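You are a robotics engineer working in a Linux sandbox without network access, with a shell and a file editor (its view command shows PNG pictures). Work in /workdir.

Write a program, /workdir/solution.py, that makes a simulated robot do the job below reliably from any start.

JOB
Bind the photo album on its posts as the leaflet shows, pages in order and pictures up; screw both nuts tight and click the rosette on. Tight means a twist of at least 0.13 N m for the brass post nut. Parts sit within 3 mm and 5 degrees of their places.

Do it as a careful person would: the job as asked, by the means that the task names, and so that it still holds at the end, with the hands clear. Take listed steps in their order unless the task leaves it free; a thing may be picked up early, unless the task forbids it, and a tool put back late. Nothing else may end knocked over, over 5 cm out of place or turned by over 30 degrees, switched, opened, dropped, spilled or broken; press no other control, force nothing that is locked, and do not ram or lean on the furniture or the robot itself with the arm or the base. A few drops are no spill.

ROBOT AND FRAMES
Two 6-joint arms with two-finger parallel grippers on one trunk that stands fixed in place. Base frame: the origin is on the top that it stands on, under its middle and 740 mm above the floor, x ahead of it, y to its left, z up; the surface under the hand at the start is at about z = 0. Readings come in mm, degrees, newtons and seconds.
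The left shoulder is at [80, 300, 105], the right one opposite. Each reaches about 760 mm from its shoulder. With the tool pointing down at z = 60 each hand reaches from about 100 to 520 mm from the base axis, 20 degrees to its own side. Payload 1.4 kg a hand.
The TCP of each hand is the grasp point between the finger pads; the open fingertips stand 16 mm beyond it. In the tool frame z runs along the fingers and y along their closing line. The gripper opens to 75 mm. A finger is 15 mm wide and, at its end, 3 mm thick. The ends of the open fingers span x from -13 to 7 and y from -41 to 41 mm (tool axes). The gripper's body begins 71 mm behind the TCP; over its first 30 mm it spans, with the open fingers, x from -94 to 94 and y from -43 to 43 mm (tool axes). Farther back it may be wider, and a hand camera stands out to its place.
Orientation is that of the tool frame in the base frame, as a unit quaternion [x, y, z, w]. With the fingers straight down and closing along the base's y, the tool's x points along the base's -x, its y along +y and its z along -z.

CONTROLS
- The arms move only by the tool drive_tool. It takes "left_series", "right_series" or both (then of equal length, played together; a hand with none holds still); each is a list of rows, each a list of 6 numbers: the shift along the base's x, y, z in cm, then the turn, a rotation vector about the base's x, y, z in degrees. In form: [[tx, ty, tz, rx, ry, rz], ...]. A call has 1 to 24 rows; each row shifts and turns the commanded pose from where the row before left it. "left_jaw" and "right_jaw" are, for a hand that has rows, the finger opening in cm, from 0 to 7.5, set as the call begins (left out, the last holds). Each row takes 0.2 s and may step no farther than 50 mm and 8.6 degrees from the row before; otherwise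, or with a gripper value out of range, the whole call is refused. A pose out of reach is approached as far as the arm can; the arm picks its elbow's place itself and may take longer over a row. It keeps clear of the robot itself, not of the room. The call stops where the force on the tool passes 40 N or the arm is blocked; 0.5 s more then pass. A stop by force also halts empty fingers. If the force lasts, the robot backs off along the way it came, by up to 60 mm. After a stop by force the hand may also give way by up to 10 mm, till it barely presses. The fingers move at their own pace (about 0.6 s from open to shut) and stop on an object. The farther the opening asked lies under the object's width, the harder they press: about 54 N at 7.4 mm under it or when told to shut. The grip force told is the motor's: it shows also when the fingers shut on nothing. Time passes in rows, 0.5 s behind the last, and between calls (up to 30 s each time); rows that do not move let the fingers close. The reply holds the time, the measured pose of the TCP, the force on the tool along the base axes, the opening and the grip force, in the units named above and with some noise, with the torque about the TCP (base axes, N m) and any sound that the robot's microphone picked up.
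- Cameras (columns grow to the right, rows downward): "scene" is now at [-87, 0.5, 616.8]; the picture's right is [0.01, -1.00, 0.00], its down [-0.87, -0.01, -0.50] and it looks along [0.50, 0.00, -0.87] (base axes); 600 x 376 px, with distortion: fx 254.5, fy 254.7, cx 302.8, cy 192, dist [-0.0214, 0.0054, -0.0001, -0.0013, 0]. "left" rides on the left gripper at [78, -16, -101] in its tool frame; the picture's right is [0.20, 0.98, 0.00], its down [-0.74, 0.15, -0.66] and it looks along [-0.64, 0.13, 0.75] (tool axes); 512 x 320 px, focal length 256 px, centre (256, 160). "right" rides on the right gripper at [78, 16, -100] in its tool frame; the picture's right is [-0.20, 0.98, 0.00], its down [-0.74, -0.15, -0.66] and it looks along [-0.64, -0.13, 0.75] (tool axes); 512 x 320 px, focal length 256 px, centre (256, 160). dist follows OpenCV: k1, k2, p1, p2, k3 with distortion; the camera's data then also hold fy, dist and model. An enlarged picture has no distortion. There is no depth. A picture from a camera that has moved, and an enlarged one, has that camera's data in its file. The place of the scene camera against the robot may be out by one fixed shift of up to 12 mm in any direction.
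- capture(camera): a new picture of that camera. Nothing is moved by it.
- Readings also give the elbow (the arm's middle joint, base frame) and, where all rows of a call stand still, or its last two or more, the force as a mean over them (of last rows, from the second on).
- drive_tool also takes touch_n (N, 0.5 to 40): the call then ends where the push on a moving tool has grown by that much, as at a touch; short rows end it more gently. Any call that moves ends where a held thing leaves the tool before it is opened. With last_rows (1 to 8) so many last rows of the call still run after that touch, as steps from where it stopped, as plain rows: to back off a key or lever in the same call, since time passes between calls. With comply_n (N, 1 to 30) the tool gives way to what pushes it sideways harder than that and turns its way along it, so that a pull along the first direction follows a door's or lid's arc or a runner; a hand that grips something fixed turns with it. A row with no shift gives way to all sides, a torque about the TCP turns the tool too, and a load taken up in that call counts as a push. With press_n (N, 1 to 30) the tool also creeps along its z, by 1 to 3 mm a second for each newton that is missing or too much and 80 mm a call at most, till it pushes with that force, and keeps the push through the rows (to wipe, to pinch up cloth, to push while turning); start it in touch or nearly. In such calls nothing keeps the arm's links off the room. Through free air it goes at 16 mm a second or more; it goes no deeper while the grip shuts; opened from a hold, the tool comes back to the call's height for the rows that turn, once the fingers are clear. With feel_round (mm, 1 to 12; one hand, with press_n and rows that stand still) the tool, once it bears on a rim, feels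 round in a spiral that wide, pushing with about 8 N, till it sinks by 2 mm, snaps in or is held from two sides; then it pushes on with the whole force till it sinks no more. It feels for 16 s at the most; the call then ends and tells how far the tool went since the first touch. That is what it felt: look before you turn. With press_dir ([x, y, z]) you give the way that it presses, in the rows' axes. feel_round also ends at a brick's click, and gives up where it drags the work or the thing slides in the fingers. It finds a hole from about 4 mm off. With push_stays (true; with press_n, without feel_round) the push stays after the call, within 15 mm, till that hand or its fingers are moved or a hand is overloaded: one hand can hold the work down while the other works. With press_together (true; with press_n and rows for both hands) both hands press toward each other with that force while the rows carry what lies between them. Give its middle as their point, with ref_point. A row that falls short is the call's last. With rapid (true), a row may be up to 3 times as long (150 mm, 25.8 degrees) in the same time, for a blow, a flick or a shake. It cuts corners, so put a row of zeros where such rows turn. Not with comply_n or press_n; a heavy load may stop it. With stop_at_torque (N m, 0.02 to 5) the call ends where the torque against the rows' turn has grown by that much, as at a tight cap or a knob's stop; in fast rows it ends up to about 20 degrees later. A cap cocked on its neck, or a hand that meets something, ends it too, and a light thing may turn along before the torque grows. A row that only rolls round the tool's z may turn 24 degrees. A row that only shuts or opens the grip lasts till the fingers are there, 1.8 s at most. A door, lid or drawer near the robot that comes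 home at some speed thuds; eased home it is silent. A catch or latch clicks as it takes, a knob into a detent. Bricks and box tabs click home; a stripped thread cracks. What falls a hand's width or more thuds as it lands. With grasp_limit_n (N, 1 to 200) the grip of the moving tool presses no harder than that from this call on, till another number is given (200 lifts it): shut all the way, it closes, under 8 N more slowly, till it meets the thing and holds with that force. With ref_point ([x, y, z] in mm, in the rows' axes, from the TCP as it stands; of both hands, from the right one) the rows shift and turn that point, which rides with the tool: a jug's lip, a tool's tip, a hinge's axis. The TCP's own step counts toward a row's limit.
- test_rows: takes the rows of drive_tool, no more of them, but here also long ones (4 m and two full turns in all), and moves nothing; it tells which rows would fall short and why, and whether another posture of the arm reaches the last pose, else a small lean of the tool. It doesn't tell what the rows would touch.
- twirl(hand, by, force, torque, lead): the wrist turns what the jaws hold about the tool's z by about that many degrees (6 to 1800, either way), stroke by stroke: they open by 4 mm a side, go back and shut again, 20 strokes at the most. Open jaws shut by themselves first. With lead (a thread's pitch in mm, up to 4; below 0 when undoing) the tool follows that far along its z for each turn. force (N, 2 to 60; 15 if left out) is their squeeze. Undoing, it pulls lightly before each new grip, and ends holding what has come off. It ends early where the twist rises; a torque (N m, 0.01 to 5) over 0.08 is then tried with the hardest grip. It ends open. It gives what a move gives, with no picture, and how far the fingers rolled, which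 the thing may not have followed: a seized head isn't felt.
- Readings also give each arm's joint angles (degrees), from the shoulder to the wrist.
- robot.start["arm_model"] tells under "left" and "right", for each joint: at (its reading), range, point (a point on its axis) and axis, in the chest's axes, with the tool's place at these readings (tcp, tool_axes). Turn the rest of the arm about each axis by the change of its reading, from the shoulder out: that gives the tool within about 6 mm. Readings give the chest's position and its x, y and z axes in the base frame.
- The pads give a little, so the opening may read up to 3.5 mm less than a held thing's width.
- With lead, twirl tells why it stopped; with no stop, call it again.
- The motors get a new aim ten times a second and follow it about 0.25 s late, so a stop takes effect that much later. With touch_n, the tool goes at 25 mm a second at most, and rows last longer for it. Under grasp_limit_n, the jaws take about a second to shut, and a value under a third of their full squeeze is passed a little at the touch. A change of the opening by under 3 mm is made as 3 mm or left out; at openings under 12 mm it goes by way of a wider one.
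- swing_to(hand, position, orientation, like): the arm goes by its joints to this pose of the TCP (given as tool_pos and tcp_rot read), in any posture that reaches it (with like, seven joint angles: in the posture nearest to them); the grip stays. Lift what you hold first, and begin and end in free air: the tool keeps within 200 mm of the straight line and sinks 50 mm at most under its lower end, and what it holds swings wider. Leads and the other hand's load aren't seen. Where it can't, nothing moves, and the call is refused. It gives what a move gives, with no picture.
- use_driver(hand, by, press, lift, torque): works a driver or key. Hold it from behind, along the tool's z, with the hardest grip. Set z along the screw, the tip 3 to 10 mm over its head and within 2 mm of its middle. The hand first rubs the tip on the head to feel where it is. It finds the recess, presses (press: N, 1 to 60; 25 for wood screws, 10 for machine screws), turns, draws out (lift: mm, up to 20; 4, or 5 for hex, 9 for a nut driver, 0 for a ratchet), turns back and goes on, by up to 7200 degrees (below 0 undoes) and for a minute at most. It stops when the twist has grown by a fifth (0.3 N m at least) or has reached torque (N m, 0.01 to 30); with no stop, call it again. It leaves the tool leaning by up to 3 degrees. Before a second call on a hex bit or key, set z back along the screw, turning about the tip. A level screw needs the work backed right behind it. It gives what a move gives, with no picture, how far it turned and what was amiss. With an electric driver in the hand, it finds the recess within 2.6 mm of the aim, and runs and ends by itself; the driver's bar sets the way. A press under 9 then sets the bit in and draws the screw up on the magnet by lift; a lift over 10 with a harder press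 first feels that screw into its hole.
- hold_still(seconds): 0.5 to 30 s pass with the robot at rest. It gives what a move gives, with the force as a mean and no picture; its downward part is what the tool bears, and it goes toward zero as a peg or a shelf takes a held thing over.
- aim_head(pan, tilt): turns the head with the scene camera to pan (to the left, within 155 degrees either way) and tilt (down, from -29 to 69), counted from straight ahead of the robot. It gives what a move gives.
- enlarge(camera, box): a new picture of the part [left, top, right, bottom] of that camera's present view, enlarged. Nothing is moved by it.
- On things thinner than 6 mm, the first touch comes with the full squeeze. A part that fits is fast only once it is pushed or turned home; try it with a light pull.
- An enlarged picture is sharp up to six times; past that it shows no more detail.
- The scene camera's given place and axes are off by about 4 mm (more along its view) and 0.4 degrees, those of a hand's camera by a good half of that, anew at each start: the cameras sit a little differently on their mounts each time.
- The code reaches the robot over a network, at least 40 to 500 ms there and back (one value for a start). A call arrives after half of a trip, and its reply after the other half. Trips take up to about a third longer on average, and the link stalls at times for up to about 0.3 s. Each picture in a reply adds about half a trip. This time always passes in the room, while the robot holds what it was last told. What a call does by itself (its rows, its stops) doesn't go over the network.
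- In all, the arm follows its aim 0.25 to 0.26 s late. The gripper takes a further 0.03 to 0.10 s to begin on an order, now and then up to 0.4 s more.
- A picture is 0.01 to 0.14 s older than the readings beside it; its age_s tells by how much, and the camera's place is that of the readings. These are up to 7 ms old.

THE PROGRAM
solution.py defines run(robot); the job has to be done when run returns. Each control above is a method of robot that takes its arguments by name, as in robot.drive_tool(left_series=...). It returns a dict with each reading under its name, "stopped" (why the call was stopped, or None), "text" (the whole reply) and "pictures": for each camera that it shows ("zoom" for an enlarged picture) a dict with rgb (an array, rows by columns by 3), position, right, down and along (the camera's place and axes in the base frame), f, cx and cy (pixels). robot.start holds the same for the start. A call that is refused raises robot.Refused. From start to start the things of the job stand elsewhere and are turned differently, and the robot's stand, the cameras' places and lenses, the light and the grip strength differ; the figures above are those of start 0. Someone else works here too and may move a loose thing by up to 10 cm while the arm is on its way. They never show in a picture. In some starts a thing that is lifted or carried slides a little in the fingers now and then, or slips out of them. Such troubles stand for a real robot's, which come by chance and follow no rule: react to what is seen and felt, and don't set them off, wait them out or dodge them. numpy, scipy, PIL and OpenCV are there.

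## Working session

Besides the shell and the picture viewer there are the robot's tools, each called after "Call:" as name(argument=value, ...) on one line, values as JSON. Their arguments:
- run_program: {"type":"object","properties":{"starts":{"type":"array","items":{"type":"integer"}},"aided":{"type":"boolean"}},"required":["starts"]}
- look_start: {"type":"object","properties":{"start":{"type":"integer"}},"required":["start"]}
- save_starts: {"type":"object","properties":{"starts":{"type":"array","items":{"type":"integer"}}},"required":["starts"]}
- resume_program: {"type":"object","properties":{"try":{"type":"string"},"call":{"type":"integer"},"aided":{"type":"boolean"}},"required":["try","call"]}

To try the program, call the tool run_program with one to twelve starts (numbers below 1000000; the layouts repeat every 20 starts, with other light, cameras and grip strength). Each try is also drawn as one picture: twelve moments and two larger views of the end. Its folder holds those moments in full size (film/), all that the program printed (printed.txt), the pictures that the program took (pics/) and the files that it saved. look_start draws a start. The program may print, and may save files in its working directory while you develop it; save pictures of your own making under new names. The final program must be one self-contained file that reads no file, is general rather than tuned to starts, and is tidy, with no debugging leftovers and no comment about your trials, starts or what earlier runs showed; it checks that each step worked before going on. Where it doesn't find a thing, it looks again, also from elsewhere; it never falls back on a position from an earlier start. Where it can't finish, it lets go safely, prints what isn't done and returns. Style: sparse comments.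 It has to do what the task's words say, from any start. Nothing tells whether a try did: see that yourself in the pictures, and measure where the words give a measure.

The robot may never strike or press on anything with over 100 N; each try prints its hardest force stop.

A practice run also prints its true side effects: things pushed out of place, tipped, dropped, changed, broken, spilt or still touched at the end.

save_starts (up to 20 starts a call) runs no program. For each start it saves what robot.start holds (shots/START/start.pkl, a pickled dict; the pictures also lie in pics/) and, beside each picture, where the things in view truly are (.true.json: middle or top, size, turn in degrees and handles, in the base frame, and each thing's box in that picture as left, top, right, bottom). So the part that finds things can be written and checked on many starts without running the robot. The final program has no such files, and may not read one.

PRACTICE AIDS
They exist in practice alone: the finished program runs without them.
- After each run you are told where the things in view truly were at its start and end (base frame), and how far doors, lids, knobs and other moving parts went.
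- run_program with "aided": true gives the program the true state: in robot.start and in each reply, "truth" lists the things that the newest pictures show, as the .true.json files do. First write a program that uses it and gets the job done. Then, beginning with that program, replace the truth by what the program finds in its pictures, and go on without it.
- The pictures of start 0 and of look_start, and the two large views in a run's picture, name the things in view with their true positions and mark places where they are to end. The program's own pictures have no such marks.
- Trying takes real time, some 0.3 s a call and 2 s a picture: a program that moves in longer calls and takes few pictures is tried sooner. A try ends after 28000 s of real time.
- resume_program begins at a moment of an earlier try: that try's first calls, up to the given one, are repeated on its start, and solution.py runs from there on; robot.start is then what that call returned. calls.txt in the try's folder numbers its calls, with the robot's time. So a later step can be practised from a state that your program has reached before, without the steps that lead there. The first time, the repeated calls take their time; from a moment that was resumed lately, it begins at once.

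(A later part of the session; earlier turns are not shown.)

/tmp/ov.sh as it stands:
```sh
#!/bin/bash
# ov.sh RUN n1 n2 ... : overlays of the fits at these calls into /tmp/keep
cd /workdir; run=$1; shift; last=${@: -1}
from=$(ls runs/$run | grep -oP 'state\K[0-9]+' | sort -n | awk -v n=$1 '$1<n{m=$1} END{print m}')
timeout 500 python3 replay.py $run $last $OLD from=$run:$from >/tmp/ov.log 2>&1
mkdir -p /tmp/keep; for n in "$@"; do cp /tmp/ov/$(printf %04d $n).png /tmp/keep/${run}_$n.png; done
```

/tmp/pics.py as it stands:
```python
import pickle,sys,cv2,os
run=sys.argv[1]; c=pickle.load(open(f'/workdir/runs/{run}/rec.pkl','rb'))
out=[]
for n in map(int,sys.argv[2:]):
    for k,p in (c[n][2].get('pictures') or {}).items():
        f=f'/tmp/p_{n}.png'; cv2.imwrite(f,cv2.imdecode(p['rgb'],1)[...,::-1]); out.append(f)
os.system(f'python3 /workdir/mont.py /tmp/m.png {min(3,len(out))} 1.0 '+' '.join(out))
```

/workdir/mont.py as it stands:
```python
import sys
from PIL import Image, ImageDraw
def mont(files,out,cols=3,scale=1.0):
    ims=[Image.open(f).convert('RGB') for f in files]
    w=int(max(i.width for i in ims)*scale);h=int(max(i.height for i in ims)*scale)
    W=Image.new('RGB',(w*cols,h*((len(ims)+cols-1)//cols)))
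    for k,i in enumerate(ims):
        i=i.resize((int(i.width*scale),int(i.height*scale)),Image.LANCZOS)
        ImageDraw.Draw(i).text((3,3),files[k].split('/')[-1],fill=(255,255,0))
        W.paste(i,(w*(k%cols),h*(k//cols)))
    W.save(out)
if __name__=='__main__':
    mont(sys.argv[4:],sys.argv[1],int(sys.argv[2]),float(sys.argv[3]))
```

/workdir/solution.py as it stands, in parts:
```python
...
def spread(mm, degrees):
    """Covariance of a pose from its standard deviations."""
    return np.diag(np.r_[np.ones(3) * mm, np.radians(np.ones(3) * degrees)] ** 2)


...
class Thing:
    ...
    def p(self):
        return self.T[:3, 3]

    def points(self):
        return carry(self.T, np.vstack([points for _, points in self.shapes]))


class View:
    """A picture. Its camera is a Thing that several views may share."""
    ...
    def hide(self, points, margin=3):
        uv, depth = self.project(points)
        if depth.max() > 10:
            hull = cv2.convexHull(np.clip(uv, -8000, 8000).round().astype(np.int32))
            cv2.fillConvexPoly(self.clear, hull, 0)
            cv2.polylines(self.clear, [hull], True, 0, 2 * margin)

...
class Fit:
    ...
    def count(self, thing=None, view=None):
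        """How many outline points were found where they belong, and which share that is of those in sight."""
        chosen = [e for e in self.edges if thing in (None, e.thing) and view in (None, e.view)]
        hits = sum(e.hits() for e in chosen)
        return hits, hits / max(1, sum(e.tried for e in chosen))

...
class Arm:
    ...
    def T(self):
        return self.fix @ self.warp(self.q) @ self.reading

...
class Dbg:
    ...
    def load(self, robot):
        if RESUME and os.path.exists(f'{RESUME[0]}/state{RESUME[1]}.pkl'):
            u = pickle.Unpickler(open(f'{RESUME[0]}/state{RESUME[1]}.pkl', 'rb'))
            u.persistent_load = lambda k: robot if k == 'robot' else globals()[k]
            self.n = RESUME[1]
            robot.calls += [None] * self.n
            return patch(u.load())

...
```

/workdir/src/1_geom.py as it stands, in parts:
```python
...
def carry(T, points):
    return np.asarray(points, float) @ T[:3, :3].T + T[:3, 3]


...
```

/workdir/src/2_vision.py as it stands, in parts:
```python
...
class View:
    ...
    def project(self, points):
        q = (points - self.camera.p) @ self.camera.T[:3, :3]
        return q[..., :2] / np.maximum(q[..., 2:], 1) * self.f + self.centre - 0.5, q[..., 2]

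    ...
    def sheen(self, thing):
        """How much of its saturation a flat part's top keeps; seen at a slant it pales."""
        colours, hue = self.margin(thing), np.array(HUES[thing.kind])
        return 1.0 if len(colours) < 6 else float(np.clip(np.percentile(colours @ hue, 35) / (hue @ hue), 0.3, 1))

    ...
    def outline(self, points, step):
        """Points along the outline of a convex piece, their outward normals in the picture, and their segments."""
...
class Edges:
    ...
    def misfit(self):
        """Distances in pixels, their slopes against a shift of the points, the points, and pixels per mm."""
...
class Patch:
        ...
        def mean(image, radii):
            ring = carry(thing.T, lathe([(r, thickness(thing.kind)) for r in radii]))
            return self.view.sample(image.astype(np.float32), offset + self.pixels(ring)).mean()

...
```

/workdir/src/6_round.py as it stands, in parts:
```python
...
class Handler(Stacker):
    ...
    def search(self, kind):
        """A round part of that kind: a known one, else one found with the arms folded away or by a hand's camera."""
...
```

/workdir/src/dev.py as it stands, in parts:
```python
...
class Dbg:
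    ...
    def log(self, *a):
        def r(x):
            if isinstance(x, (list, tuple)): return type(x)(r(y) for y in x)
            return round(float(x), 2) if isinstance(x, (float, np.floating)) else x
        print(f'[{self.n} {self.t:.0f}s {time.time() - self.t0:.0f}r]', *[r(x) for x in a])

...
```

View /tmp/m.png

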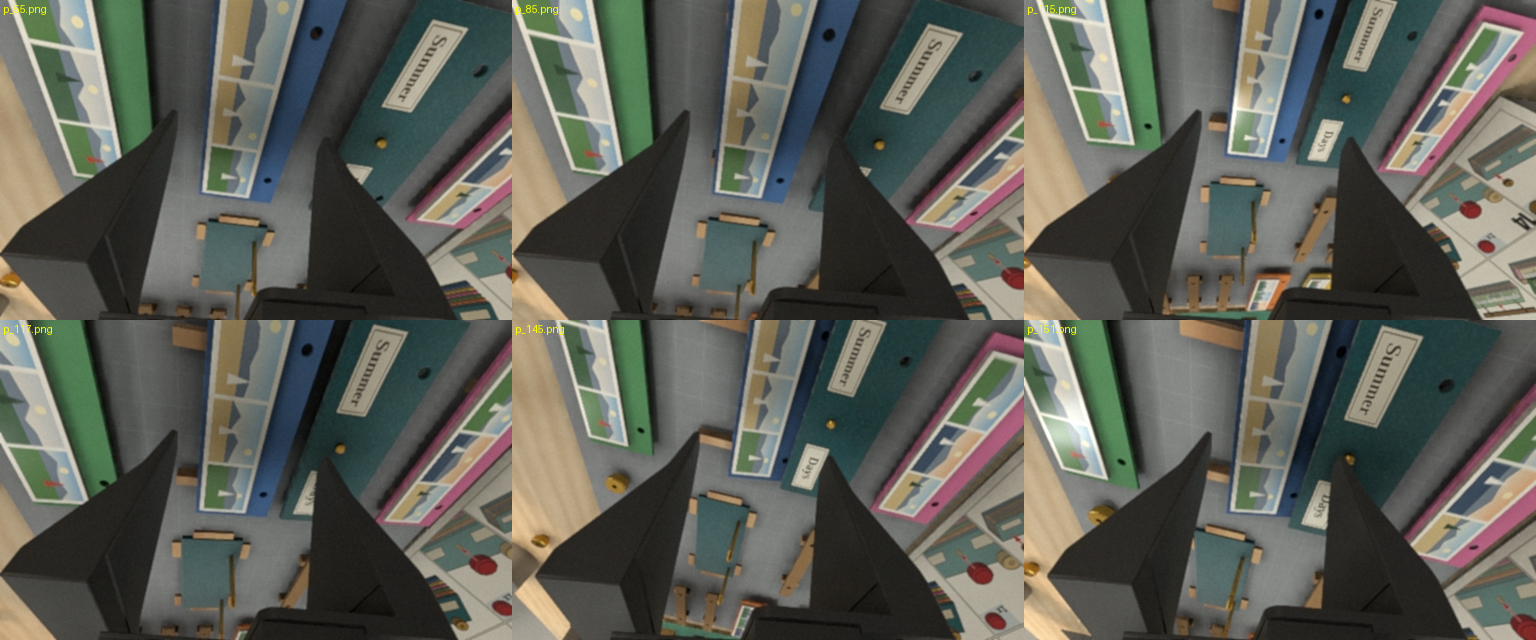

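```bash
cd /workdir; grep -E "fingers left|errors left|^\[[0-9]+ [0-9]+s [0-9]+r\] (head|blue|cover) " runs/052_start86/log.txt | cut -c1-200; grep -hE "cam left miss|locate left" runs/052_start86/log.txt | head -14 | cut -c1-160; for r in runs/052_* runs/042_*; do echo "$(basename $r) $(grep -hE 'fingers left' $r/log.txt | cut -d']' -f2- | cut -c14-) $(grep -hE 'errors left' $r/log.txt | cut -d']' -f4-5) $(grep -h 'gripped blue' $r/log.txt | head -1 | awk '{print $6}')"; done
```

```text
[21 13s 39r] head [ 0.   -0.   -1.91  0.14  0.06 -0.  ] cast [ 0.   -0.02]
[21 13s 39r] blue [353.73 381.17  19.  ] -0.22
[21 13s 39r] cover [440.53 380.88  19.  ] -0.24
[37 56s 67r] fingers left [-8.48 -0.94  3.54  1.83]
[37 56s 67r] errors left [-0.54  0.01 -0.59 -2.62 -2.23 -1.42] [-0.77  0.87 -0.73] [-0.59  0.72  1.83] [-1.37  1.58  4.11] cast [-0.01 -0.02]
[29 40s 54r] locate left 9 (544, 0.75)
[29 40s 54r] cam left miss [16.77 -5.05 -3.65 -1.95 -3.56 -0.83] sd [0.42 0.3  0.33]
[31 43s 58r] locate left 0 (675, 0.81)
[31 43s 58r] cam left miss [ 0.72  3.44 -1.76 -0.02 -0.    0.06] sd [0.32 0.37 0.4 ]
[33 47s 61r] locate left 0 (642, 0.8)
[33 47s 61r] cam left miss [ 1.    0.97 -0.38  0.01  0.17 -0.05] sd [0.25 0.55 0.56]
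[35 52s 65r] locate left 0 (416, 0.63)
[35 52s 65r] cam left miss [-0.18  0.79  0.55 -0.38  0.34  0.06] sd [0.56 0.58 0.4 ]
[37 56s 67r] locate left 0 (531, 0.71)
[37 56s 67r] cam left miss [-0.01 -2.08  0.93  0.17 -0.29 -0.12] sd [0.42 0.43 0.61]
[53 88s 89r] locate left 0 (396, 0.67)
[53 88s 89r] cam left miss [ 0.09 -0.62 -0.94 -0.1  -0.26  0.13] sd [0.4  0.62 0.33]
[55 90s 91r] locate left 0 (332, 0.63)
[55 90s 91r] cam left miss [-0.63 -0.1   1.28 -0.18  0.29  0.17] sd [0.39 0.41 0.18]
052_start80  [-5.71 -8.78 -3.65 -7.63]  [-3.41  3.54 -1.59] [ 4.98 -1.14 -0.71 55.1
052_start81  [ 4.79 -7.62  7.18 -5.29]  [-4.46 -2.31  0.03] [ 4.14  0.74 -1.26 55.0
052_start82  [-3.94 -7.45 -2.28 -6.39]  [-2.67  1.9  -1.09] [ 4.73 -0.05 -1.24 55.2
052_start84  [ 5.1  -6.15  7.97 -5.15]  [-4.29 -2.36  0.46] [ 4.58  0.34 -1.55 55.1
052_start85  [-2.55 -5.61  0.27 -4.99]  [-2.73  1.49  0.3 ] [ 3.59 -0.28 -1.7  55.1
052_start86  [-8.48 -0.94  3.54  1.83]  [-0.59  0.72  1.83] [-1.37  1.58  4.11 41.4
052_start87  [-3.53 -5.28  4.2  -3.7 ]  [-0.4   0.25  0.66] [-0.91  0.55  1.5  54.8
052_start89  [-0.51 -2.88  6.76 -2.07]  [ 0.17 -0.32  0.64] [ 0.35 -0.7   1.45 55.0
052_start90  [ 2.91 -3.27 11.16 -1.79]  [-0.76 -1.03  0.57] [-1.71 -2.3   1.28 54.8
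052_start94  [-2.21 -4.84  1.2  -3.09]  [-3.18  1.31  1.04] [ 4.59 -0.96 -1.16 55.0
052_start97  [4.55 1.07 5.85 1.22]  [-0.42 -2.04  1.58] [ 4.29  0.39 -2.21 55.0
052_start98  [-2.12 -0.9   1.29  0.42]  [-1.58  0.46  2.48] [ 5.09  0.46 -1.18 55.1
042_start60  [-0.64 -7.61  6.33 -5.92]  [-5.94 -0.3   3.12] [ 3.55 -0.42 -0.91 55.2
042_start61  [-1.82 -1.54  4.    0.16]  [-3.14  0.46  4.07] [ 3.77 -1.74 -1.26 55.2
042_start63  [-2.88 -0.73 -0.81  0.1 ]  [-0.59  1.13  1.43] [ 4.03 -1.54 -1.27 54.9
042_start68  [-6.13 -8.78  2.09 -6.56]  [-0.59  0.29  0.87] [-1.29  0.61  1.92 54.9
042_start70  [-0.94 -4.67  3.43 -3.67]  [-3.71  0.49  1.74] [ 3.99 -0.38 -1.61 54.9
042_start71  [ 1.55 -6.35  5.67 -4.85]  [-4.57 -0.78  1.3 ] [ 3.45 -1.1  -0.89 55.1
042_start72  [3.13 1.07 3.53 1.19]  [ 0.06 -1.57  0.85] [ 3.29 -0.76 -1.3  55.1
042_start73  [ 1.02 -6.75  1.8  -5.96]  [-2.6   0.28 -1.48] [ 4.63  0.41 -1.44 54.9
042_start75  [-0.37 -7.29  4.7  -5.52]  [-5.32  0.53  1.46] [ 5.13 -1.5  -1.12 55.2
042_start76  [-0.87 -5.85  4.42 -3.67]  [-4.39  0.51  2.44] [ 4.72 -1.03 -2.1  55.2
042_start78  [-3.21 -2.7  -0.52 -1.66]  [-1.68  1.7   1.14] [ 3.7  -1.02 -1.22 55.1
042_start79  [-3.94 -4.23  0.14 -3.51]  [-2.9   1.61  1.62] [ 4.42 -1.26 -0.49 55.2
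```

```bash
cd /workdir; cat > /tmp/fs.py <<'EOF'
import glob,re,numpy as np
np.set_printoptions(suppress=True,precision=2,linewidth=200)
for side in ('left','right'):
    rows=[];nof=[]
    for f in sorted(glob.glob('/workdir/runs/0[345][123]_*/log.txt')):
        if not re.search(r'/(033|041|042|052)_',f): continue
        t=open(f).read()
        m=re.search(r'fingers '+side+r' \[(.*?)\]',t); e=re.search(r'errors '+side+r' \[(.*?)\] \[(.*?)\] \[(.*?)\] \[(.*?)\]',t)
        if not e: continue
        if not m: nof.append(f.split('/')[-2]); continue
        rows.append((f.split('/')[-2],np.array(m[1].split(),float),np.array(e[3].split(),float),np.array(e[4].split(),float)))
    M=np.array([r[1] for r in rows]); d=M[:,2:]-M[:,:2]; ok=np.abs(d).max(1)<=7
    print(side,len(rows),'no fingers',nof,'rejected',[(r[0],x) for r,x,o in zip(rows,d,ok) if not o])
    print(' diff',d.mean(0),d.std(0),'mid',((M[:,2:]+M[:,:2])/2).mean(0),((M[:,2:]+M[:,:2])/2).std(0))
    C=np.array([r[2] for r in rows])[ok];H=np.array([r[3] for r in rows])[ok]
    print(' cam',C.mean(0),C.std(0),'hand',H.mean(0),H.std(0))
EOF
python3 /tmp/fs.py
```

```text
left 47 no fingers [] rejected [('033_start20', array([11.97,  2.7 ])), ('033_start37', array([7.64, 0.87])), ('041_start45', array([7.26, 1.45])), ('041_start58', array([7.01, 1.93])), ('042_start68', array([8.22, 2.22])), ('052_start86', array([12.02,  2.77])), ('052_start87', array([7.73, 1.58])), ('052_start89', array([7.27, 0.81])), ('052_start90', array([8.25, 1.48]))]
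 diff [4.39 1.32] [2.83 0.66] mid [ 0.36 -3.96] [3.28 2.74]
 cam [-3.09  0.55  1.15] [1.62 1.6  1.52] hand [ 4.16 -0.67 -1.26] [0.73 0.75 0.55]
right 47 no fingers [] rejected [('033_start39', array([ 8.17, -1.55])), ('042_start71', array([ 7.12, -2.21]))]
 diff [ 2.97 -1.07] [2.55 0.74] mid [-0.86 -4.88] [2.88 3.17]
 cam [-3.52 -0.12  0.23] [1.83 1.54 1.8 ] hand [ 3.84  0.21 -1.1 ] [0.62 0.72 0.76]
```

```bash
cd /workdir; grep -E " plan |holds|gripped|set down| round |evidence|^Trouble" runs/052_start94/log.txt | sed -n '/plan nut/,$p' | cut -c1-170 | head -42; echo; grep -E " plan |holds|gripped nut|  track|anchor|^Trouble" runs/052_start80/log.txt | sed -n '/plan nut/,$p' | grep -B14 -m1 "^Trouble" | cut -c1-220
```

```text
[695 836s 1192r] plan nut [170.18 296.94   4.5 ] [-0. -0. -1.] left (np.int64(30), 0, 0) 0 0 7 (array([227.82, 143.65,  28.  ]), 240.0)
[697 859s 1193r]    evidence -0.32
[697 859s 1193r]    evidence -0.22
[697 859s 1193r]    round nut [169.9  298.2    1.64] [ 0.  0. -1.] (48, 0.46) 189.71
[699 862s 1196r]    evidence -0.72
[699 862s 1196r]    evidence -0.51
[699 862s 1196r]    round nut [169.58 297.08   5.35] [-0. -0. -1.] (45, 0.62) 160.79
[702 869s 1200r] gripped nut 19.5 [0.8 0.8 0.8]
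[705 872s 1204r] holds 19.5 [-1.34  0.32 13.16] [ 0.23  0.47  0.55 -0.04  0.48 -0.01] (32, 0.6)
[711 884s 1218r] set down [ 0.2   0.44 -0.02 -0.04 -0.18  0.06] [ 0.8 -2.3  7.3]
[717 894s 1229r]    evidence -0.41
[717 894s 1229r]    evidence -0.66
[717 894s 1229r]    round nut [228.61 139.35  13.12] [-0.  0. -1.] (33, 0.59) 173.54
[718 894s 1237r] plan nut [228.41 139.28  13.5 ] [-0.  0. -1.] left (np.int64(0), -48, 0) 0 36 7 True
[719 894s 1237r] plan nut [228.41 139.28  13.5 ] [-0.  0. -1.] right (np.int64(0), -48, 0) 0 36 7 True
[720 894s 1237r] plan nut [228.41 139.28  13.5 ] [-0.  0. -1.] left (np.int64(15), -48, 0) 0 36 7 True
[721 894s 1238r] plan nut [228.41 139.28  13.5 ] [-0.  0. -1.] right (np.int64(15), -48, 0) 0 36 7 True
[722 894s 1238r] plan nut [228.41 139.28  13.5 ] [-0.  0. -1.] right (np.int64(30), -48, 0) 0 36 7 True
[723 894s 1239r] plan nut [228.41 139.28  13.5 ] [-0.  0. -1.] right (np.int64(45), -48, 0) 0 36 7 True
[724 894s 1239r] plan nut [228.41 139.28  13.5 ] [-0.  0. -1.] right (np.int64(60), -48, 0) 0 36 7 True
[725 894s 1239r] plan nut [228.41 139.28  13.5 ] [-0.  0. -1.] right (np.int64(75), -48, 0) 0 36 7 True
[726 894s 1240r] plan nut [228.41 139.28  13.5 ] [-0.  0. -1.] right (np.int64(180), 30, 0) 0 -50 7 True
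[728 894s 1242r] plan nut [228.41 139.28  13.5 ] [-0.  0. -1.] left (np.int64(195), 30, 0) 0 -50 7 (array([262.18, 207.18,  26.11]), 270.0)
[731 912s 1245r]    evidence 0.67
[731 912s 1246r]    evidence 0.65
[731 912s 1246r]    round nut [228.06 138.69  10.71] [0. 0. 1.] (50, 0.56) 159.78
[733 912s 1256r] plan nut [228.06 138.69  10.71] [0. 0. 1.] left (np.int64(0), 0, 0) 5.29 0 7 (array([227.59,  43.65,  34.29]), 240.0)
[736 925s 1259r]    evidence 0.19
[736 925s 1260r]    evidence 0.08
[736 925s 1260r]    round nut [232.04 139.79   7.86] [ 0. -0.  1.] (45, 0.46) 191.27
[738 928s 1262r]    evidence -1.36
[738 928s 1262r]    evidence -0.22
[738 928s 1262r]    round nut [228.31 139.06  13.67] [-0.  0. -1.] (49, 0.6) 177.29
[740 931s 1270r] plan nut [228.31 139.06  13.67] [-0.  0. -1.] left (np.int64(0), -48, 0) 0 36 7 True
[742 938s 1271r] plan nut [228.31 139.06  13.67] [-0.  0. -1.] right (np.int64(0), -48, 0) 0 36 7 True
[743 938s 1271r] plan nut [228.31 139.06  13.67] [-0.  0. -1.] left (np.int64(15), -48, 0) 0 36 7 True
[744 938s 1272r] plan nut [228.31 139.06  13.67] [-0.  0. -1.] right (np.int64(15), -48, 0) 0 36 7 True
[745 938s 1272r] plan nut [228.31 139.06  13.67] [-0.  0. -1.] right (np.int64(30), -48, 0) 0 36 7 True
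[746 938s 1272r] plan nut [228.31 139.06  13.67] [-0.  0. -1.] right (np.int64(45), -48, 0) 0 36 7 True
[747 938s 1273r] plan nut [228.31 139.06  13.67] [-0.  0. -1.] right (np.int64(60), -48, 0) 0 36 7 True
[748 938s 1273r] plan nut [228.31 139.06  13.67] [-0.  0. -1.] right (np.int64(75), -48, 0) 0 36 7 True
[749 938s 1274r] plan nut [228.31 139.06  13.67] [-0.  0. -1.] right (np.int64(180), 30, 0) 0 -50 7 True

[798 864s 1577r]    anchor [-0.78 -1.09 -0.45  0.07 -0.03 -0.06] (141, 0.74)
[799 864s 1577r]    track [ 0.41  0.14  0.34 -0.65 -0.31  0.07] (46, 0.56) (34, 0.45) in hand [-0.99  0.64 10.72] miss [-3.35 -0.62  1.23] lean 0.65 [ 1.6 -2.  -0.1]
[801 865s 1579r]    anchor [-0.3   0.18  0.31 -0.03 -0.05 -0.04] (140, 0.72)
[802 865s 1579r]    track [-0.02 -0.22 -0.18 -0.68  0.06  0.05] (45, 0.55) (34, 0.45) in hand [-1.09  0.65 10.9 ] miss [-1.14 -0.91  2.15] lean 1.35 [-2.2  0.2 -0.9]
[804 867s 1580r]    anchor [-0.1  -0.14 -0.2   0.02 -0.07 -0.05] (137, 0.7)
[805 867s 1581r]    track [ 0.01  0.04  0.08 -0.05 -0.17  0.18] (46, 0.55) (34, 0.45) in hand [-1.05  0.62 10.82] miss [-0.75 -0.13  2.1 ] lean 1.41 [-0.7  0.5 -0.4]
[807 868s 1584r]    anchor [-0.1  -0.12  0.11  0.01 -0.02 -0.16] (123, 0.64)
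[808 868s 1585r]    track [ 0.08  0.08  0.09  0.25 -0.    0.07] (48, 0.59) (34, 0.48) in hand [-0.99  0.69 10.73] miss [ 0.07  0.28 -2.23] lean 1.31 [ 0.8 -1.1  1.4]
[810 870s 1589r]    anchor [ 2.79  2.13  4.49 -0.14  0.06 -0.26] (103, 0.53)
[811 870s 1590r]    track [-0.07  0.6   0.88  0.46 -0.06  0.13] (49, 0.6) (0, 0.0) in hand [-0.51  0.47  9.84] miss [1.91 2.58 0.57] lean 0.83 [-1.1 -0.4  1.1]
[813 871s 1594r]    anchor [ 0.45  0.63  0.94 -0.02  0.   -0.06] (88, 0.44)
[814 871s 1595r]    track [ 0.12  2.03  2.72  1.15 -0.31 -0.04] (49, 0.58) (20, 0.25) in hand [0.8  0.26 8.  ] miss [2.43 4.62 3.27] lean 0.47 [-1.5  0.6  0.4]
[816 872s 1599r]    anchor [ 0.09  0.18  0.2  -0.   -0.02 -0.02] (82, 0.41)
[817 872s 1600r]    track [ 0.09  1.85  2.45  1.08 -0.19  0.03] (50, 0.6) (19, 0.24) in hand [0.63 0.3  8.27] miss [2.47 4.64 3.18] lean 0.39 [-0.9 -0.5 -0.2]
Trouble with the second nut: the nut is not seen in the fingers.
```

```bash
cd /workdir; grep -E " plan |holds|gripped nut|  track|anchor|^Trouble|posts" runs/052_start80/log.txt | sed -n '/^Trouble/,$p' | cut -c1-200 | sed -n '2,12p'; grep -E "  track|anchor|^Trouble" runs/052_start80/log.txt | sed -n '/^Trouble/,$p' | grep -B6 "^Trouble" | tail -24 | cut -c1-120; python3 /tmp/pics.py 052_start80 807 808 810 811; cp /tmp/m.png /tmp/m1.png; python3 /tmp/pics.py 052_start94 697 699 717 731 736 738
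```

```text
[829 887s 1626r] posts [354.48  91.58   9.  ] -0.37 [(15, 1.0), (14, 0.88)] top [-0.2   0.72 40.8  -0.33 -0.34  0.11] [(230, 0.71), (251, 0.74)]
[832 890s 1628r]    anchor [-0.65 -0.67  0.64  0.16  0.04  0.11] (159, 0.71)
[833 890s 1629r]    track [-0.16  0.22  0.4   0.35  0.69 -0.09] (36, 0.43) (54, 0.65) in hand [-0.85  0.61 10.32] miss [-0.04 -1.89 15.6 ] lean 0.85 [ 2.4 -1.2  0.9]
[835 892s 1631r]    anchor [-0.47 -0.67  0.54  0.02 -0.01 -0.1 ] (137, 0.72)
[836 892s 1631r]    track [-0.12 -0.5  -0.51 -0.7  -0.03  0.12] (46, 0.56) (34, 0.45) in hand [-1.25  0.59 10.83] miss [-3.22  0.12  2.36] lean 1.35 [1.6 0.  0.7]
[838 893s 1633r]    anchor [-0.27 -0.44  0.15  0.03 -0.05 -0.06] (139, 0.72)
[839 893s 1633r]    track [ 0.09 -0.02  0.1  -0.26 -0.33  0.07] (43, 0.52) (33, 0.43) in hand [-1.22  0.61 10.74] miss [-1.83 -0.59  2.67] lean 1.5 [-2.5  2.  -1.2]
[841 894s 1635r]    anchor [-0.19  0.17 -0.46  0.01 -0.08 -0.13] (131, 0.68)
[842 894s 1635r]    track [ 0.04 -0.01 -0.   -0.13 -0.02  0.1 ] (44, 0.52) (33, 0.44) in hand [-1.2   0.65 10.74] miss [-0.66  0.56  1.6 ] lean 1.87 [-0.7 -0.7  0.3]
[844 896s 1637r]    anchor [ 0.03  0.06  0.13  0.01 -0.04 -0.06] (130, 0.67)
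[845 896s 1638r]    track [ 0.04 -0.12 -0.21  0.4  -0.28  0.17] (45, 0.54) (35, 0.45) in hand [-1.38  0.68 10.95] miss [-0.48  0.51  1.61] lean 1.5 [-2.8  0.7 -0.2]
Trouble with the second nut: the nut is not seen in the fingers.
--
[940 985s 1773r]    anchor [ 2.75  2.99  2.71 -0.05  0.09 -0.06] (124, 0.61)
[941 985s 1774r]    track [ 0.03  0.2   0.42 -0.81  0.14  0.04] (38, 0.46) (8, 0.1) in hand [-1.08  0.56 12.28] miss [3.
[943 986s 1775r]    anchor [ 0.46  0.37  0.56 -0.04  0.07 -0.04] (124, 0.59)
[944 986s 1776r]    track [ 0.03 -0.01  0.06 -0.12 -0.18 -0.05] (44, 0.51) (9, 0.11) in hand [-1.41  0.59 12.63] miss [3
[946 987s 1777r]    anchor [ 0.2   0.03 -0.04 -0.02  0.06 -0.02] (124, 0.59)
[947 987s 1778r]    track [ 0.09 -0.35 -0.25 -0.18  0.23  0.04] (44, 0.52) (6, 0.07) in hand [-1.69  0.8  12.95] miss [3
Trouble with the second nut: the nut is not seen in the fingers.
--
[1042 1066s 1889r]    anchor [ 0.6   1.14 -0.5   0.07 -0.03 -0.03] (92, 0.57)
[1043 1066s 1890r]    track [ 0.48 -0.62 -1.61 -1.18  0.41  0.04] (15, 0.19) (16, 0.24) in hand [-6.21  1.43 15.15] miss
[1045 1067s 1893r]    anchor [-0.18 -0.26 -0.37  0.03 -0.01 -0.02] (92, 0.57)
[1046 1067s 1894r]    track [ 0.19 -0.65 -1.49 -1.97  1.16 -0.02] (16, 0.21) (15, 0.24) in hand [-6.16  1.24 15.09] miss
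[1048 1068s 1897r]    anchor [-0.03 -0.11 -0.07  0.03 -0.   -0.01] (92, 0.58)
[1049 1068s 1898r]    track [ 0.25  0.05 -1.43 -0.06  0.68 -0.15] (15, 0.19) (17, 0.27) in hand [-5.78  1.12 14.94] miss
Trouble with the second nut: the nut is not seen in the fingers.
[1064 1085s 1923r]    anchor [-0.44 -0.86  1.51 -0.02  0.03 -0.04] (146, 0.71)
[1065 1085s 1923r]    track [ 0.61  2.73  1.63 -2.56  1.16  0.1 ] (18, 0.21) (19, 0.24) in hand [-2.68  0.71 11.98] miss
[1067 1087s 1925r]    anchor [-0.07 -0.03  0.1   0.06 -0.01 -0.02] (142, 0.69)
[1068 1087s 1925r]    track [ 0.83  2.78  1.67 -2.49  0.24  0.33] (16, 0.19) (14, 0.23) in hand [-2.62  0.76 11.92] miss
[1070 1088s 1927r]    anchor [ 0.21  0.24  0.6  -0.   -0.03 -0.03] (123, 0.59)
[1071 1088s 1927r]    track [ 0.64  2.53  0.95 -1.33  0.97 -0.02] (17, 0.2) (23, 0.29) in hand [-3.06  0.81 12.6 ] miss 
Trouble with the second nut: the nut is not seen in the fingers.
```

View /tmp/m1.png

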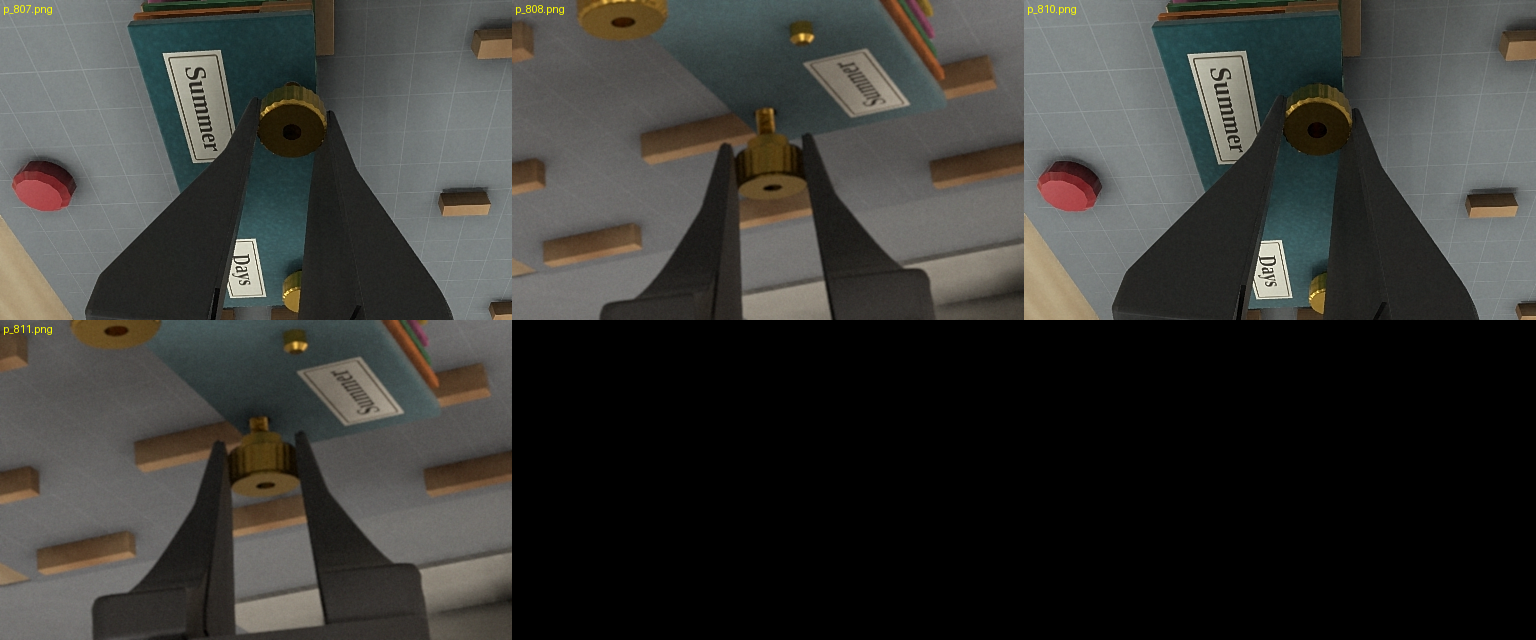

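View /tmp/m.png

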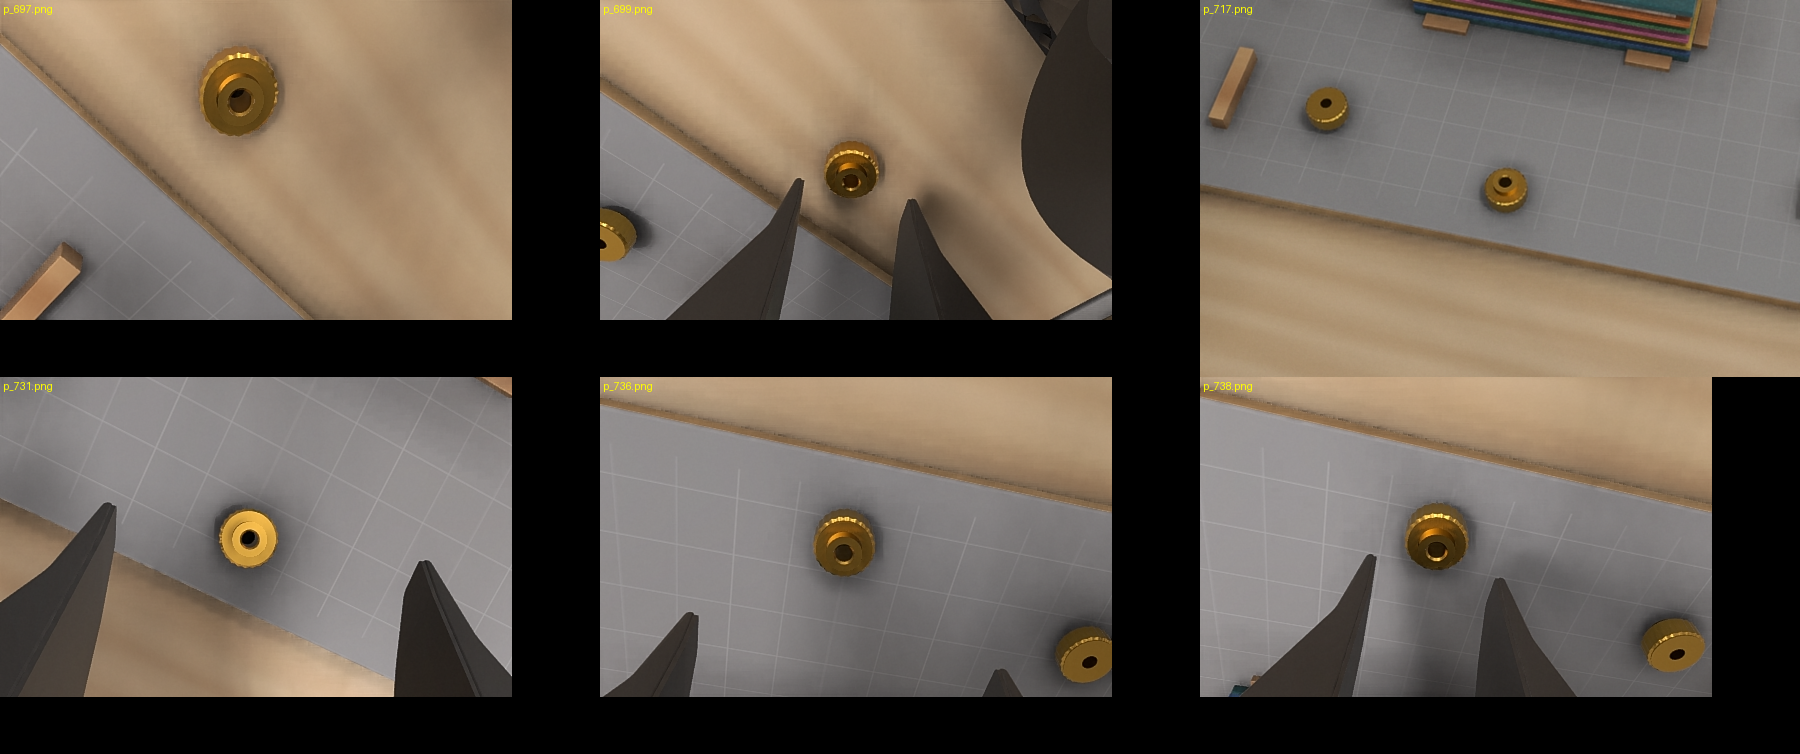

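```bash
cd /workdir; cat replay.py; sed -n 80,132p src/dev.py; OLD=old bash /tmp/ov.sh 052_start80 807 810 811 813; python3 mont.py /tmp/m.png 2 0.85 /tmp/keep/052_start80_{807,810,811,813}.png
```

```text
"""replay.py RUNDIR [upto] [old] [from=STATE_RUNDIR:N]"""
import sys,pickle,os,shutil
run=sys.argv[1];d=f'/workdir/runs/{run}'
src=open(d+'/solution.py' if 'old' in sys.argv else '/workdir/solution.py').read()
G={'__name__':'sol'};exec(compile(src,'solution.py','exec'),G)
old=pickle.load(open(d+'/rec.pkl','rb'))
nums=[int(a) for a in sys.argv[2:] if a.isdigit()]
fr=[a[5:] for a in sys.argv if a.startswith('from=')]
if fr:
    r,_,n=fr[0].rpartition(':');G['RESUME']=(f'/workdir/runs/{r or run}',int(n))
elif 'old' not in sys.argv: G['RESUME']=None
shutil.rmtree('/tmp/ov',ignore_errors=True);os.makedirs('/tmp/ov')
G['DBG'].draw='/tmp/ov'
class R:
    class Refused(Exception):pass
    def __getattr__(s,n): raise SystemExit('end of record')
G['_run'](G['Recorder'](R(),old,min([len(old)-1]+nums)))
def _i(self, *a):
    _init(self, *a); self.n = DBG.n
View.__init__ = _i


class Recorder:
    def __init__(self, robot, old=None, upto=0):
        self.robot, self.Refused = robot, robot.Refused
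        self.old, self.upto = old, upto
        self.start = old[0] if old else robot.start
        self.calls = [self.start]

    def __getattr__(self, name):
        def call(**kw):
            DBG.n += 1
            if DBG.n <= self.upto:
                was, _, r = self.old[DBG.n]
                if was != name: raise SystemExit(f'replay out of step at {DBG.n}: {was} vs {name}')
                if r.get('pictures'):
                    r = dict(r, pictures={c: dict(p, rgb=cv2.imdecode(p['rgb'], 1)) for c, p in r['pictures'].items()})
            else:
                try:
                    r = getattr(self.robot, name)(**kw)
                except self.Refused as e:
                    r = {'refused': str(e)}
            DBG.t = r.get('time_s', DBG.t)
            s = dict(r)
            if r.get('pictures'):
                s['pictures'] = {c: dict(p, rgb=cv2.imencode('.png', p['rgb'])[1]) for c, p in r['pictures'].items()} if DBG.draw is None else None
            self.calls.append((name, kw, s))
            if 'refused' in r:
                DBG.log('REFUSED', name, r['refused']); raise self.Refused(r['refused'])
            return r
        return call


_run = run
def run(robot):
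    import io, sys
    old = pickle.load(open(RESUME[0] + '/rec.pkl', 'rb')) if RESUME else None
    rec = Recorder(robot, old, RESUME[1] if RESUME else 0)
    out, buf = sys.stdout, io.StringIO()
    sys.stdout = buf
    t = time.time()
    try:
        _run(rec)
    except BaseException:
        traceback.print_exc(file=buf)
    finally:
        sys.stdout = out
        pickle.dump(rec.calls, open('rec.pkl', 'wb'))
        open('log.txt', 'w').write(buf.getvalue())
        print(buf.getvalue()[-150:], f'real {time.time() - t:.0f}s')
```

View /tmp/m.png

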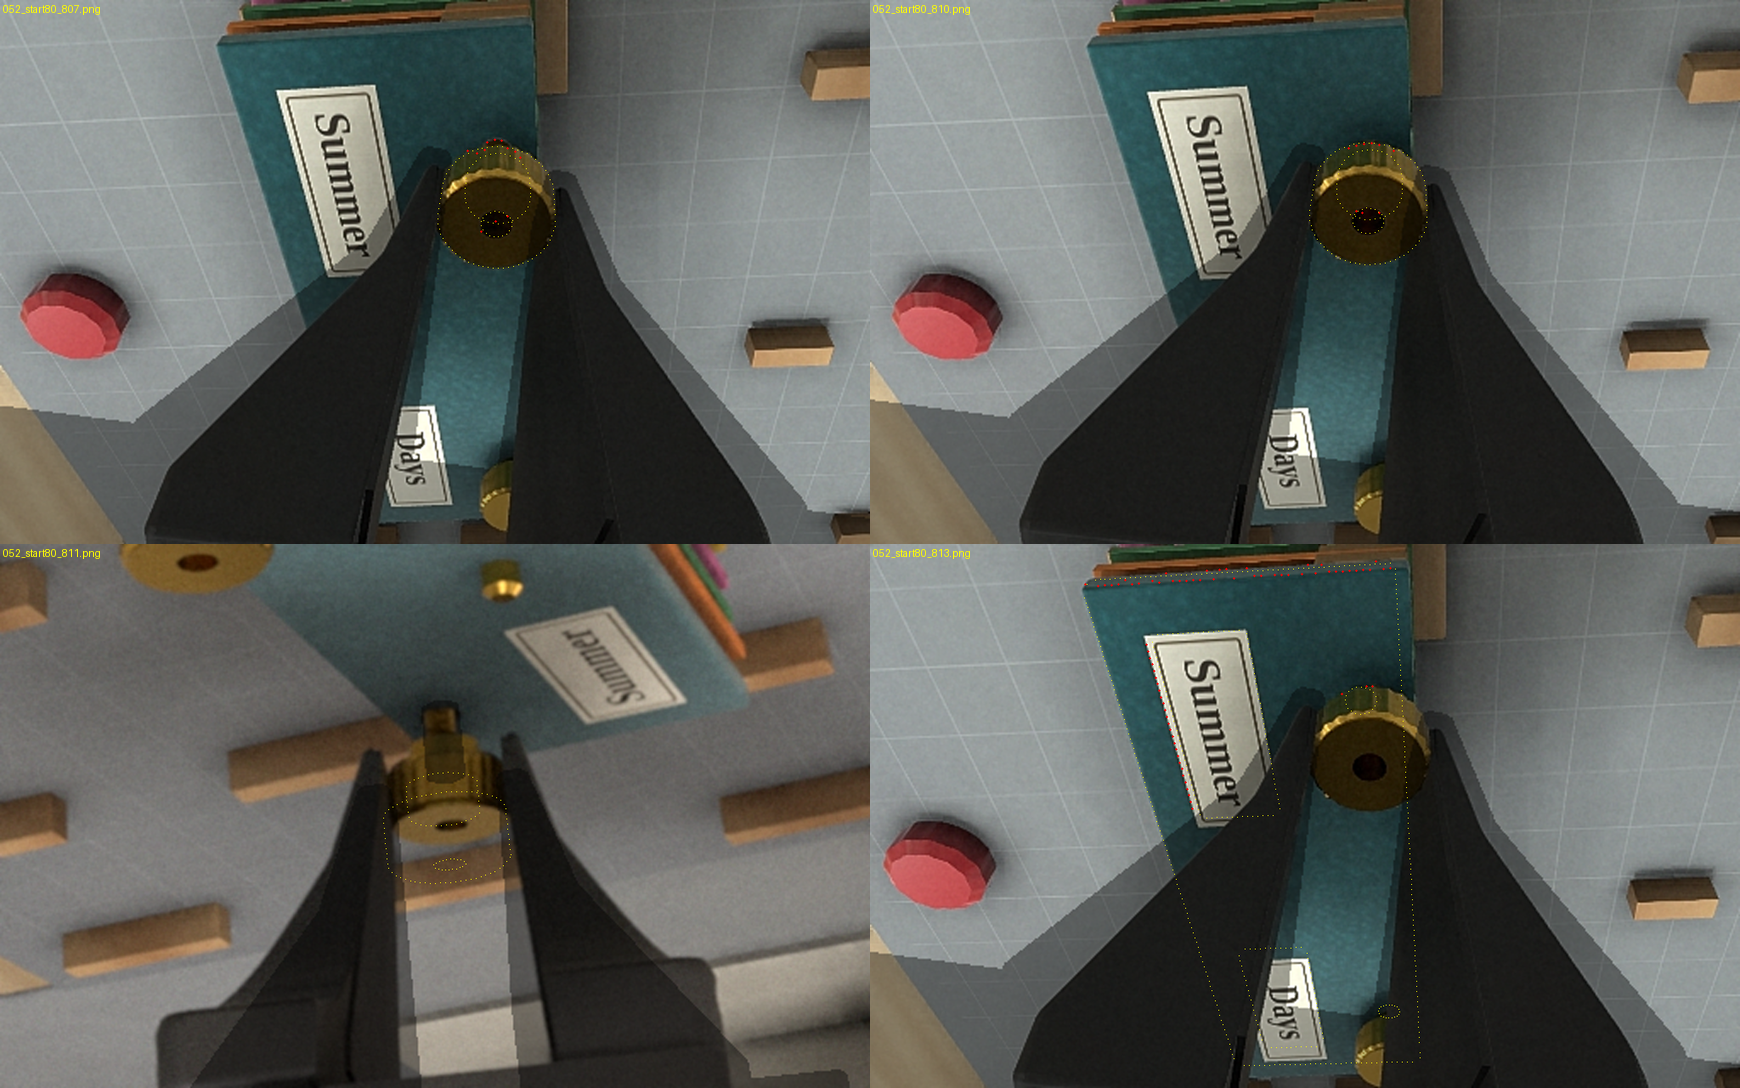

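```bash
cd /workdir; cat > /tmp/hook.py <<'EOF'
"""hook.py RUN : replays from the state before the first nut with the run's own code, and stores anchor inputs and round patches"""
import sys,pickle,os,re,copy,io,contextlib
run=sys.argv[1];d=f'/workdir/runs/{run}'
G={'__name__':'sol'};exec(compile(open(d+'/solution.py').read(),'solution.py','exec'),G)
old=pickle.load(open(d+'/rec.pkl','rb'))
log=open(d+'/log.txt').read()
first=re.search(r'plan nut',log)
if not first: sys.exit()
n=int(re.findall(r'SAVED (\d+)',log[:first.start()])[-1])
G['RESUME']=(d,n)
G['DBG'].draw='/tmp/none'; G['Dbg'].fit=lambda *a:None
np=G['np']
def pack(v): return dict(rgb=v.rgb.astype('u1'),f=v.f,centre=v.centre,T=v.camera.T.copy(),cast=np.array(v.cast),clear=v.clear>0.5,n=getattr(v,'n',0))
A=[];Rn=[]
Fit=G['Fit']
class F2(Fit):
    def __init__(s,views,things,free,*a):
        name=sys._getframe(1).f_code.co_name
        if name=='anchor':
            fr=sys._getframe(1).f_locals; arm=fr['arm']; job=fr['self']
            A.append(dict(view=pack(views[0]),things=[(t.kind,t.T.copy()) for t in things],held=(arm.load.kind,arm.T@job.hold) if arm.load else None))
        super().__init__(views,things,free,*a)
G['Fit']=F2
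rr=G['read_round']
def r2(kind,views,centre,leans):
    t=rr(kind,views,centre,leans)
    if t is not None: Rn.append(dict(kind=kind,view=pack(views[-1]),T=t.T.copy(),nviews=len(views),scene=views[-1].camera.p[2]>500))
    return t
G['read_round']=r2
class R:
    class Refused(Exception):pass
    def __getattr__(s,n): raise SystemExit('end of record')
try:
    with contextlib.redirect_stdout(io.StringIO()): G['_run'](G['Recorder'](R(),old,len(old)-1))
except SystemExit as e: print(run,e)
os.makedirs('/tmp/hk',exist_ok=True); pickle.dump((A,Rn),open(f'/tmp/hk/{run}.pkl','wb')); print(run,len(A),len(Rn))
EOF
ls -d runs/052_* | xargs -n1 basename | xargs -P2 -n1 timeout 280 python3 /tmp/hook.py 2>&1 | tail -14
```

```text
052_start81 33 6
052_start80 66 15
052_start82 39 6
052_start85 24 6
052_start84 26 13
052_start87 26 6
052_start89 29 23
052_start90 50 14
052_start97 26 8
052_start98 63 13
```

```bash
cd /workdir; (timeout 570 python3 /tmp/hook.py 052_start94 > /tmp/h94.txt 2>&1 &) ; cat > /tmp/an.py <<'EOF'
import pickle,glob,numpy as np,sys
G={'__name__':'sol'};exec(compile(open('/workdir/solution.py').read(),'solution.py','exec'),G); globals().update({k:v for k,v in G.items() if k[0]!='_'})
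def unpack(p):
    v=View(dict(rgb=p['rgb'],f=p['f'],cx=p['centre'][0],cy=p['centre'][1]),Thing('camera',p['T'].copy()),p['cast']); v.clear=p['clear'].astype(np.float32); v.n=p['n']; return v
if __name__=='__main__':
  for f in sorted(glob.glob('/tmp/hk/*.pkl')):
    A,_=pickle.load(open(f,'rb')); out=[]
    for a in A:
        res=[]
        for mask,reach in ((0,(5,2,1,1)),(1,(5,2,1,1)),(1,(2,1,1))):
            v=unpack(a['view']); things=[Thing(k,T) for k,T in a['things']]
            if mask and a['held']: v.hide(Thing(*a['held']).points(),6)
            fit=Fit([v],things,{v.camera:spread((3,3,2),0.3)},reach)
            res.append((fit.count()[0],round(fit.count()[1],2),round(float((v.camera.p-a['view']['T'][:3,3])@v.camera.T[:3,2]),1)))
        out.append((a['view']['n'],res))
    bad=[o for o in out if np.ptp([r[2] for r in o[1]])>1.2]
    print(f[8:-4],len(out),'min share',min(max(r[1] for r in o[1]) for o in out),'sd range',np.std([[r[2] for r in o[1]] for o in out],0).round(2))
    for o in bad[:7]: print('    ',o)
EOF
python3 /tmp/an.py
```

```text
052_start80 66 min share 0.44 sd range [1.23 1.93 1.64]
     (807, [(123, 0.64, -0.0), (75, 0.46, -5.4), (78, 0.48, -0.3)])
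     (810, [(103, 0.53, -4.9), (101, 0.64, -5.7), (67, 0.41, -1.1)])
     (847, [(124, 0.61, -3.7), (77, 0.47, -5.8), (77, 0.47, -5.8)])
     (906, [(117, 0.57, -1.6), (84, 0.47, -5.0), (85, 0.48, -3.3)])
     (915, [(121, 0.6, 0.1), (107, 0.64, -1.1), (78, 0.46, -0.6)])
     (931, [(160, 0.72, -0.1), (113, 0.53, -0.3), (124, 0.59, -2.3)])
     (937, [(114, 0.57, -2.0), (79, 0.48, -4.8), (87, 0.51, -1.0)])
052_start81 33 min share 0.44 sd range [0.52 0.52 0.56]
052_start82 39 min share 0.49 sd range [0.72 0.72 0.85]
     (970, [(182, 0.55, 1.5), (182, 0.55, 1.5), (163, 0.5, 2.8)])
     (1004, [(132, 0.57, -0.7), (131, 0.66, -0.7), (120, 0.59, 1.9)])
052_start84 26 min share 0.44 sd range [0.7  0.68 0.79]
     (653, [(185, 0.45, -0.6), (185, 0.45, -0.6), (189, 0.46, 1.1)])
     (718, [(146, 0.7, -1.2), (106, 0.52, -1.2), (104, 0.5, 2.6)])
052_start85 24 min share 0.44 sd range [0.5  0.52 0.71]
     (815, [(132, 0.55, -0.6), (130, 0.63, -0.6), (128, 0.61, 2.2)])
052_start87 26 min share 0.47 sd range [0.81 0.81 0.82]
052_start89 29 min share 0.45 sd range [0.65 0.67 0.61]
052_start90 50 min share 0.48 sd range [0.91 0.92 0.81]
     (762, [(155, 0.5, 2.1), (155, 0.5, 2.1), (161, 0.52, 3.4)])
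     (829, [(168, 0.54, -3.7), (168, 0.54, -3.7), (167, 0.53, -2.4)])
     (863, [(201, 0.61, -2.6), (201, 0.61, -2.6), (190, 0.57, -0.1)])
     (1090, [(128, 0.55, -1.8), (129, 0.62, -1.9), (127, 0.62, 0.6)])
052_start97 26 min share 0.47 sd range [0.67 0.69 0.86]
     (891, [(129, 0.54, -0.4), (128, 0.61, -0.5), (137, 0.66, 2.4)])
     (897, [(139, 0.61, 0.2), (137, 0.64, 0.1), (146, 0.69, -1.2)])
052_start98 63 min share 0.39 sd range [0.63 0.65 0.62]
     (863, [(91, 0.39, -1.0), (91, 0.39, -1.0), (57, 0.25, 0.6)])
```

```bash
cd /tmp; cat > /tmp/an2.py <<'EOF'
from an import *
def draw(v,fit,things,name):
    sc=2; im=np.clip(v.rgb[...,::-1]*1.5*(0.6+0.4*v.clear[...,None]),0,255).astype('u1'); im=cv2.resize(im,None,fx=sc,fy=sc,interpolation=cv2.INTER_CUBIC)
    for t in things:
        for role,pts in t.shapes:
            o=v.outline(carry(t.T,pts),3)
            if o is not None:
                for u in v.project(o[0])[0]:
                    if abs(u).max()<3000: cv2.circle(im,tuple(((u+.5)*sc-.5).round().astype(int)),0,(0,255,255),-1)
    for e in fit.edges:
        if len(e.uv):
            for u,x in zip(e.uv,e.misfit()[0]): cv2.circle(im,tuple(((u+.5)*sc-.5).round().astype(int)),1,(0,0,255) if abs(x)>1.3 else (0,255,0),-1)
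    cv2.imwrite(name,im[:,200:800])
if __name__=='__main__':
  A,_=pickle.load(open('/tmp/hk/052_start80.pkl','rb'))
  a=[a for a in A if a['view']['n']==807][0]
  for i,(mask,reach) in enumerate(((0,(5,2,1,1)),(1,(5,2,1,1)),(1,(2,1,1)))):
    v=unpack(a['view']); things=[Thing(k,T) for k,T in a['things']]
    if mask and a['held']: v.hide(Thing(*a['held']).points(),6)
    fit=Fit([v],things,{v.camera:spread((3,3,2),0.3)},reach); draw(v,fit,things,f'/tmp/a{i}.png')
  print(v.sheen(things[0]),v.cast)
EOF
python3 an2.py; python3 /workdir/mont.py /tmp/m.png 3 1.0 /tmp/a0.png /tmp/a1.png /tmp/a2.png
```

```text
0.7932699795689132 [-0.04 -0.  ]
```

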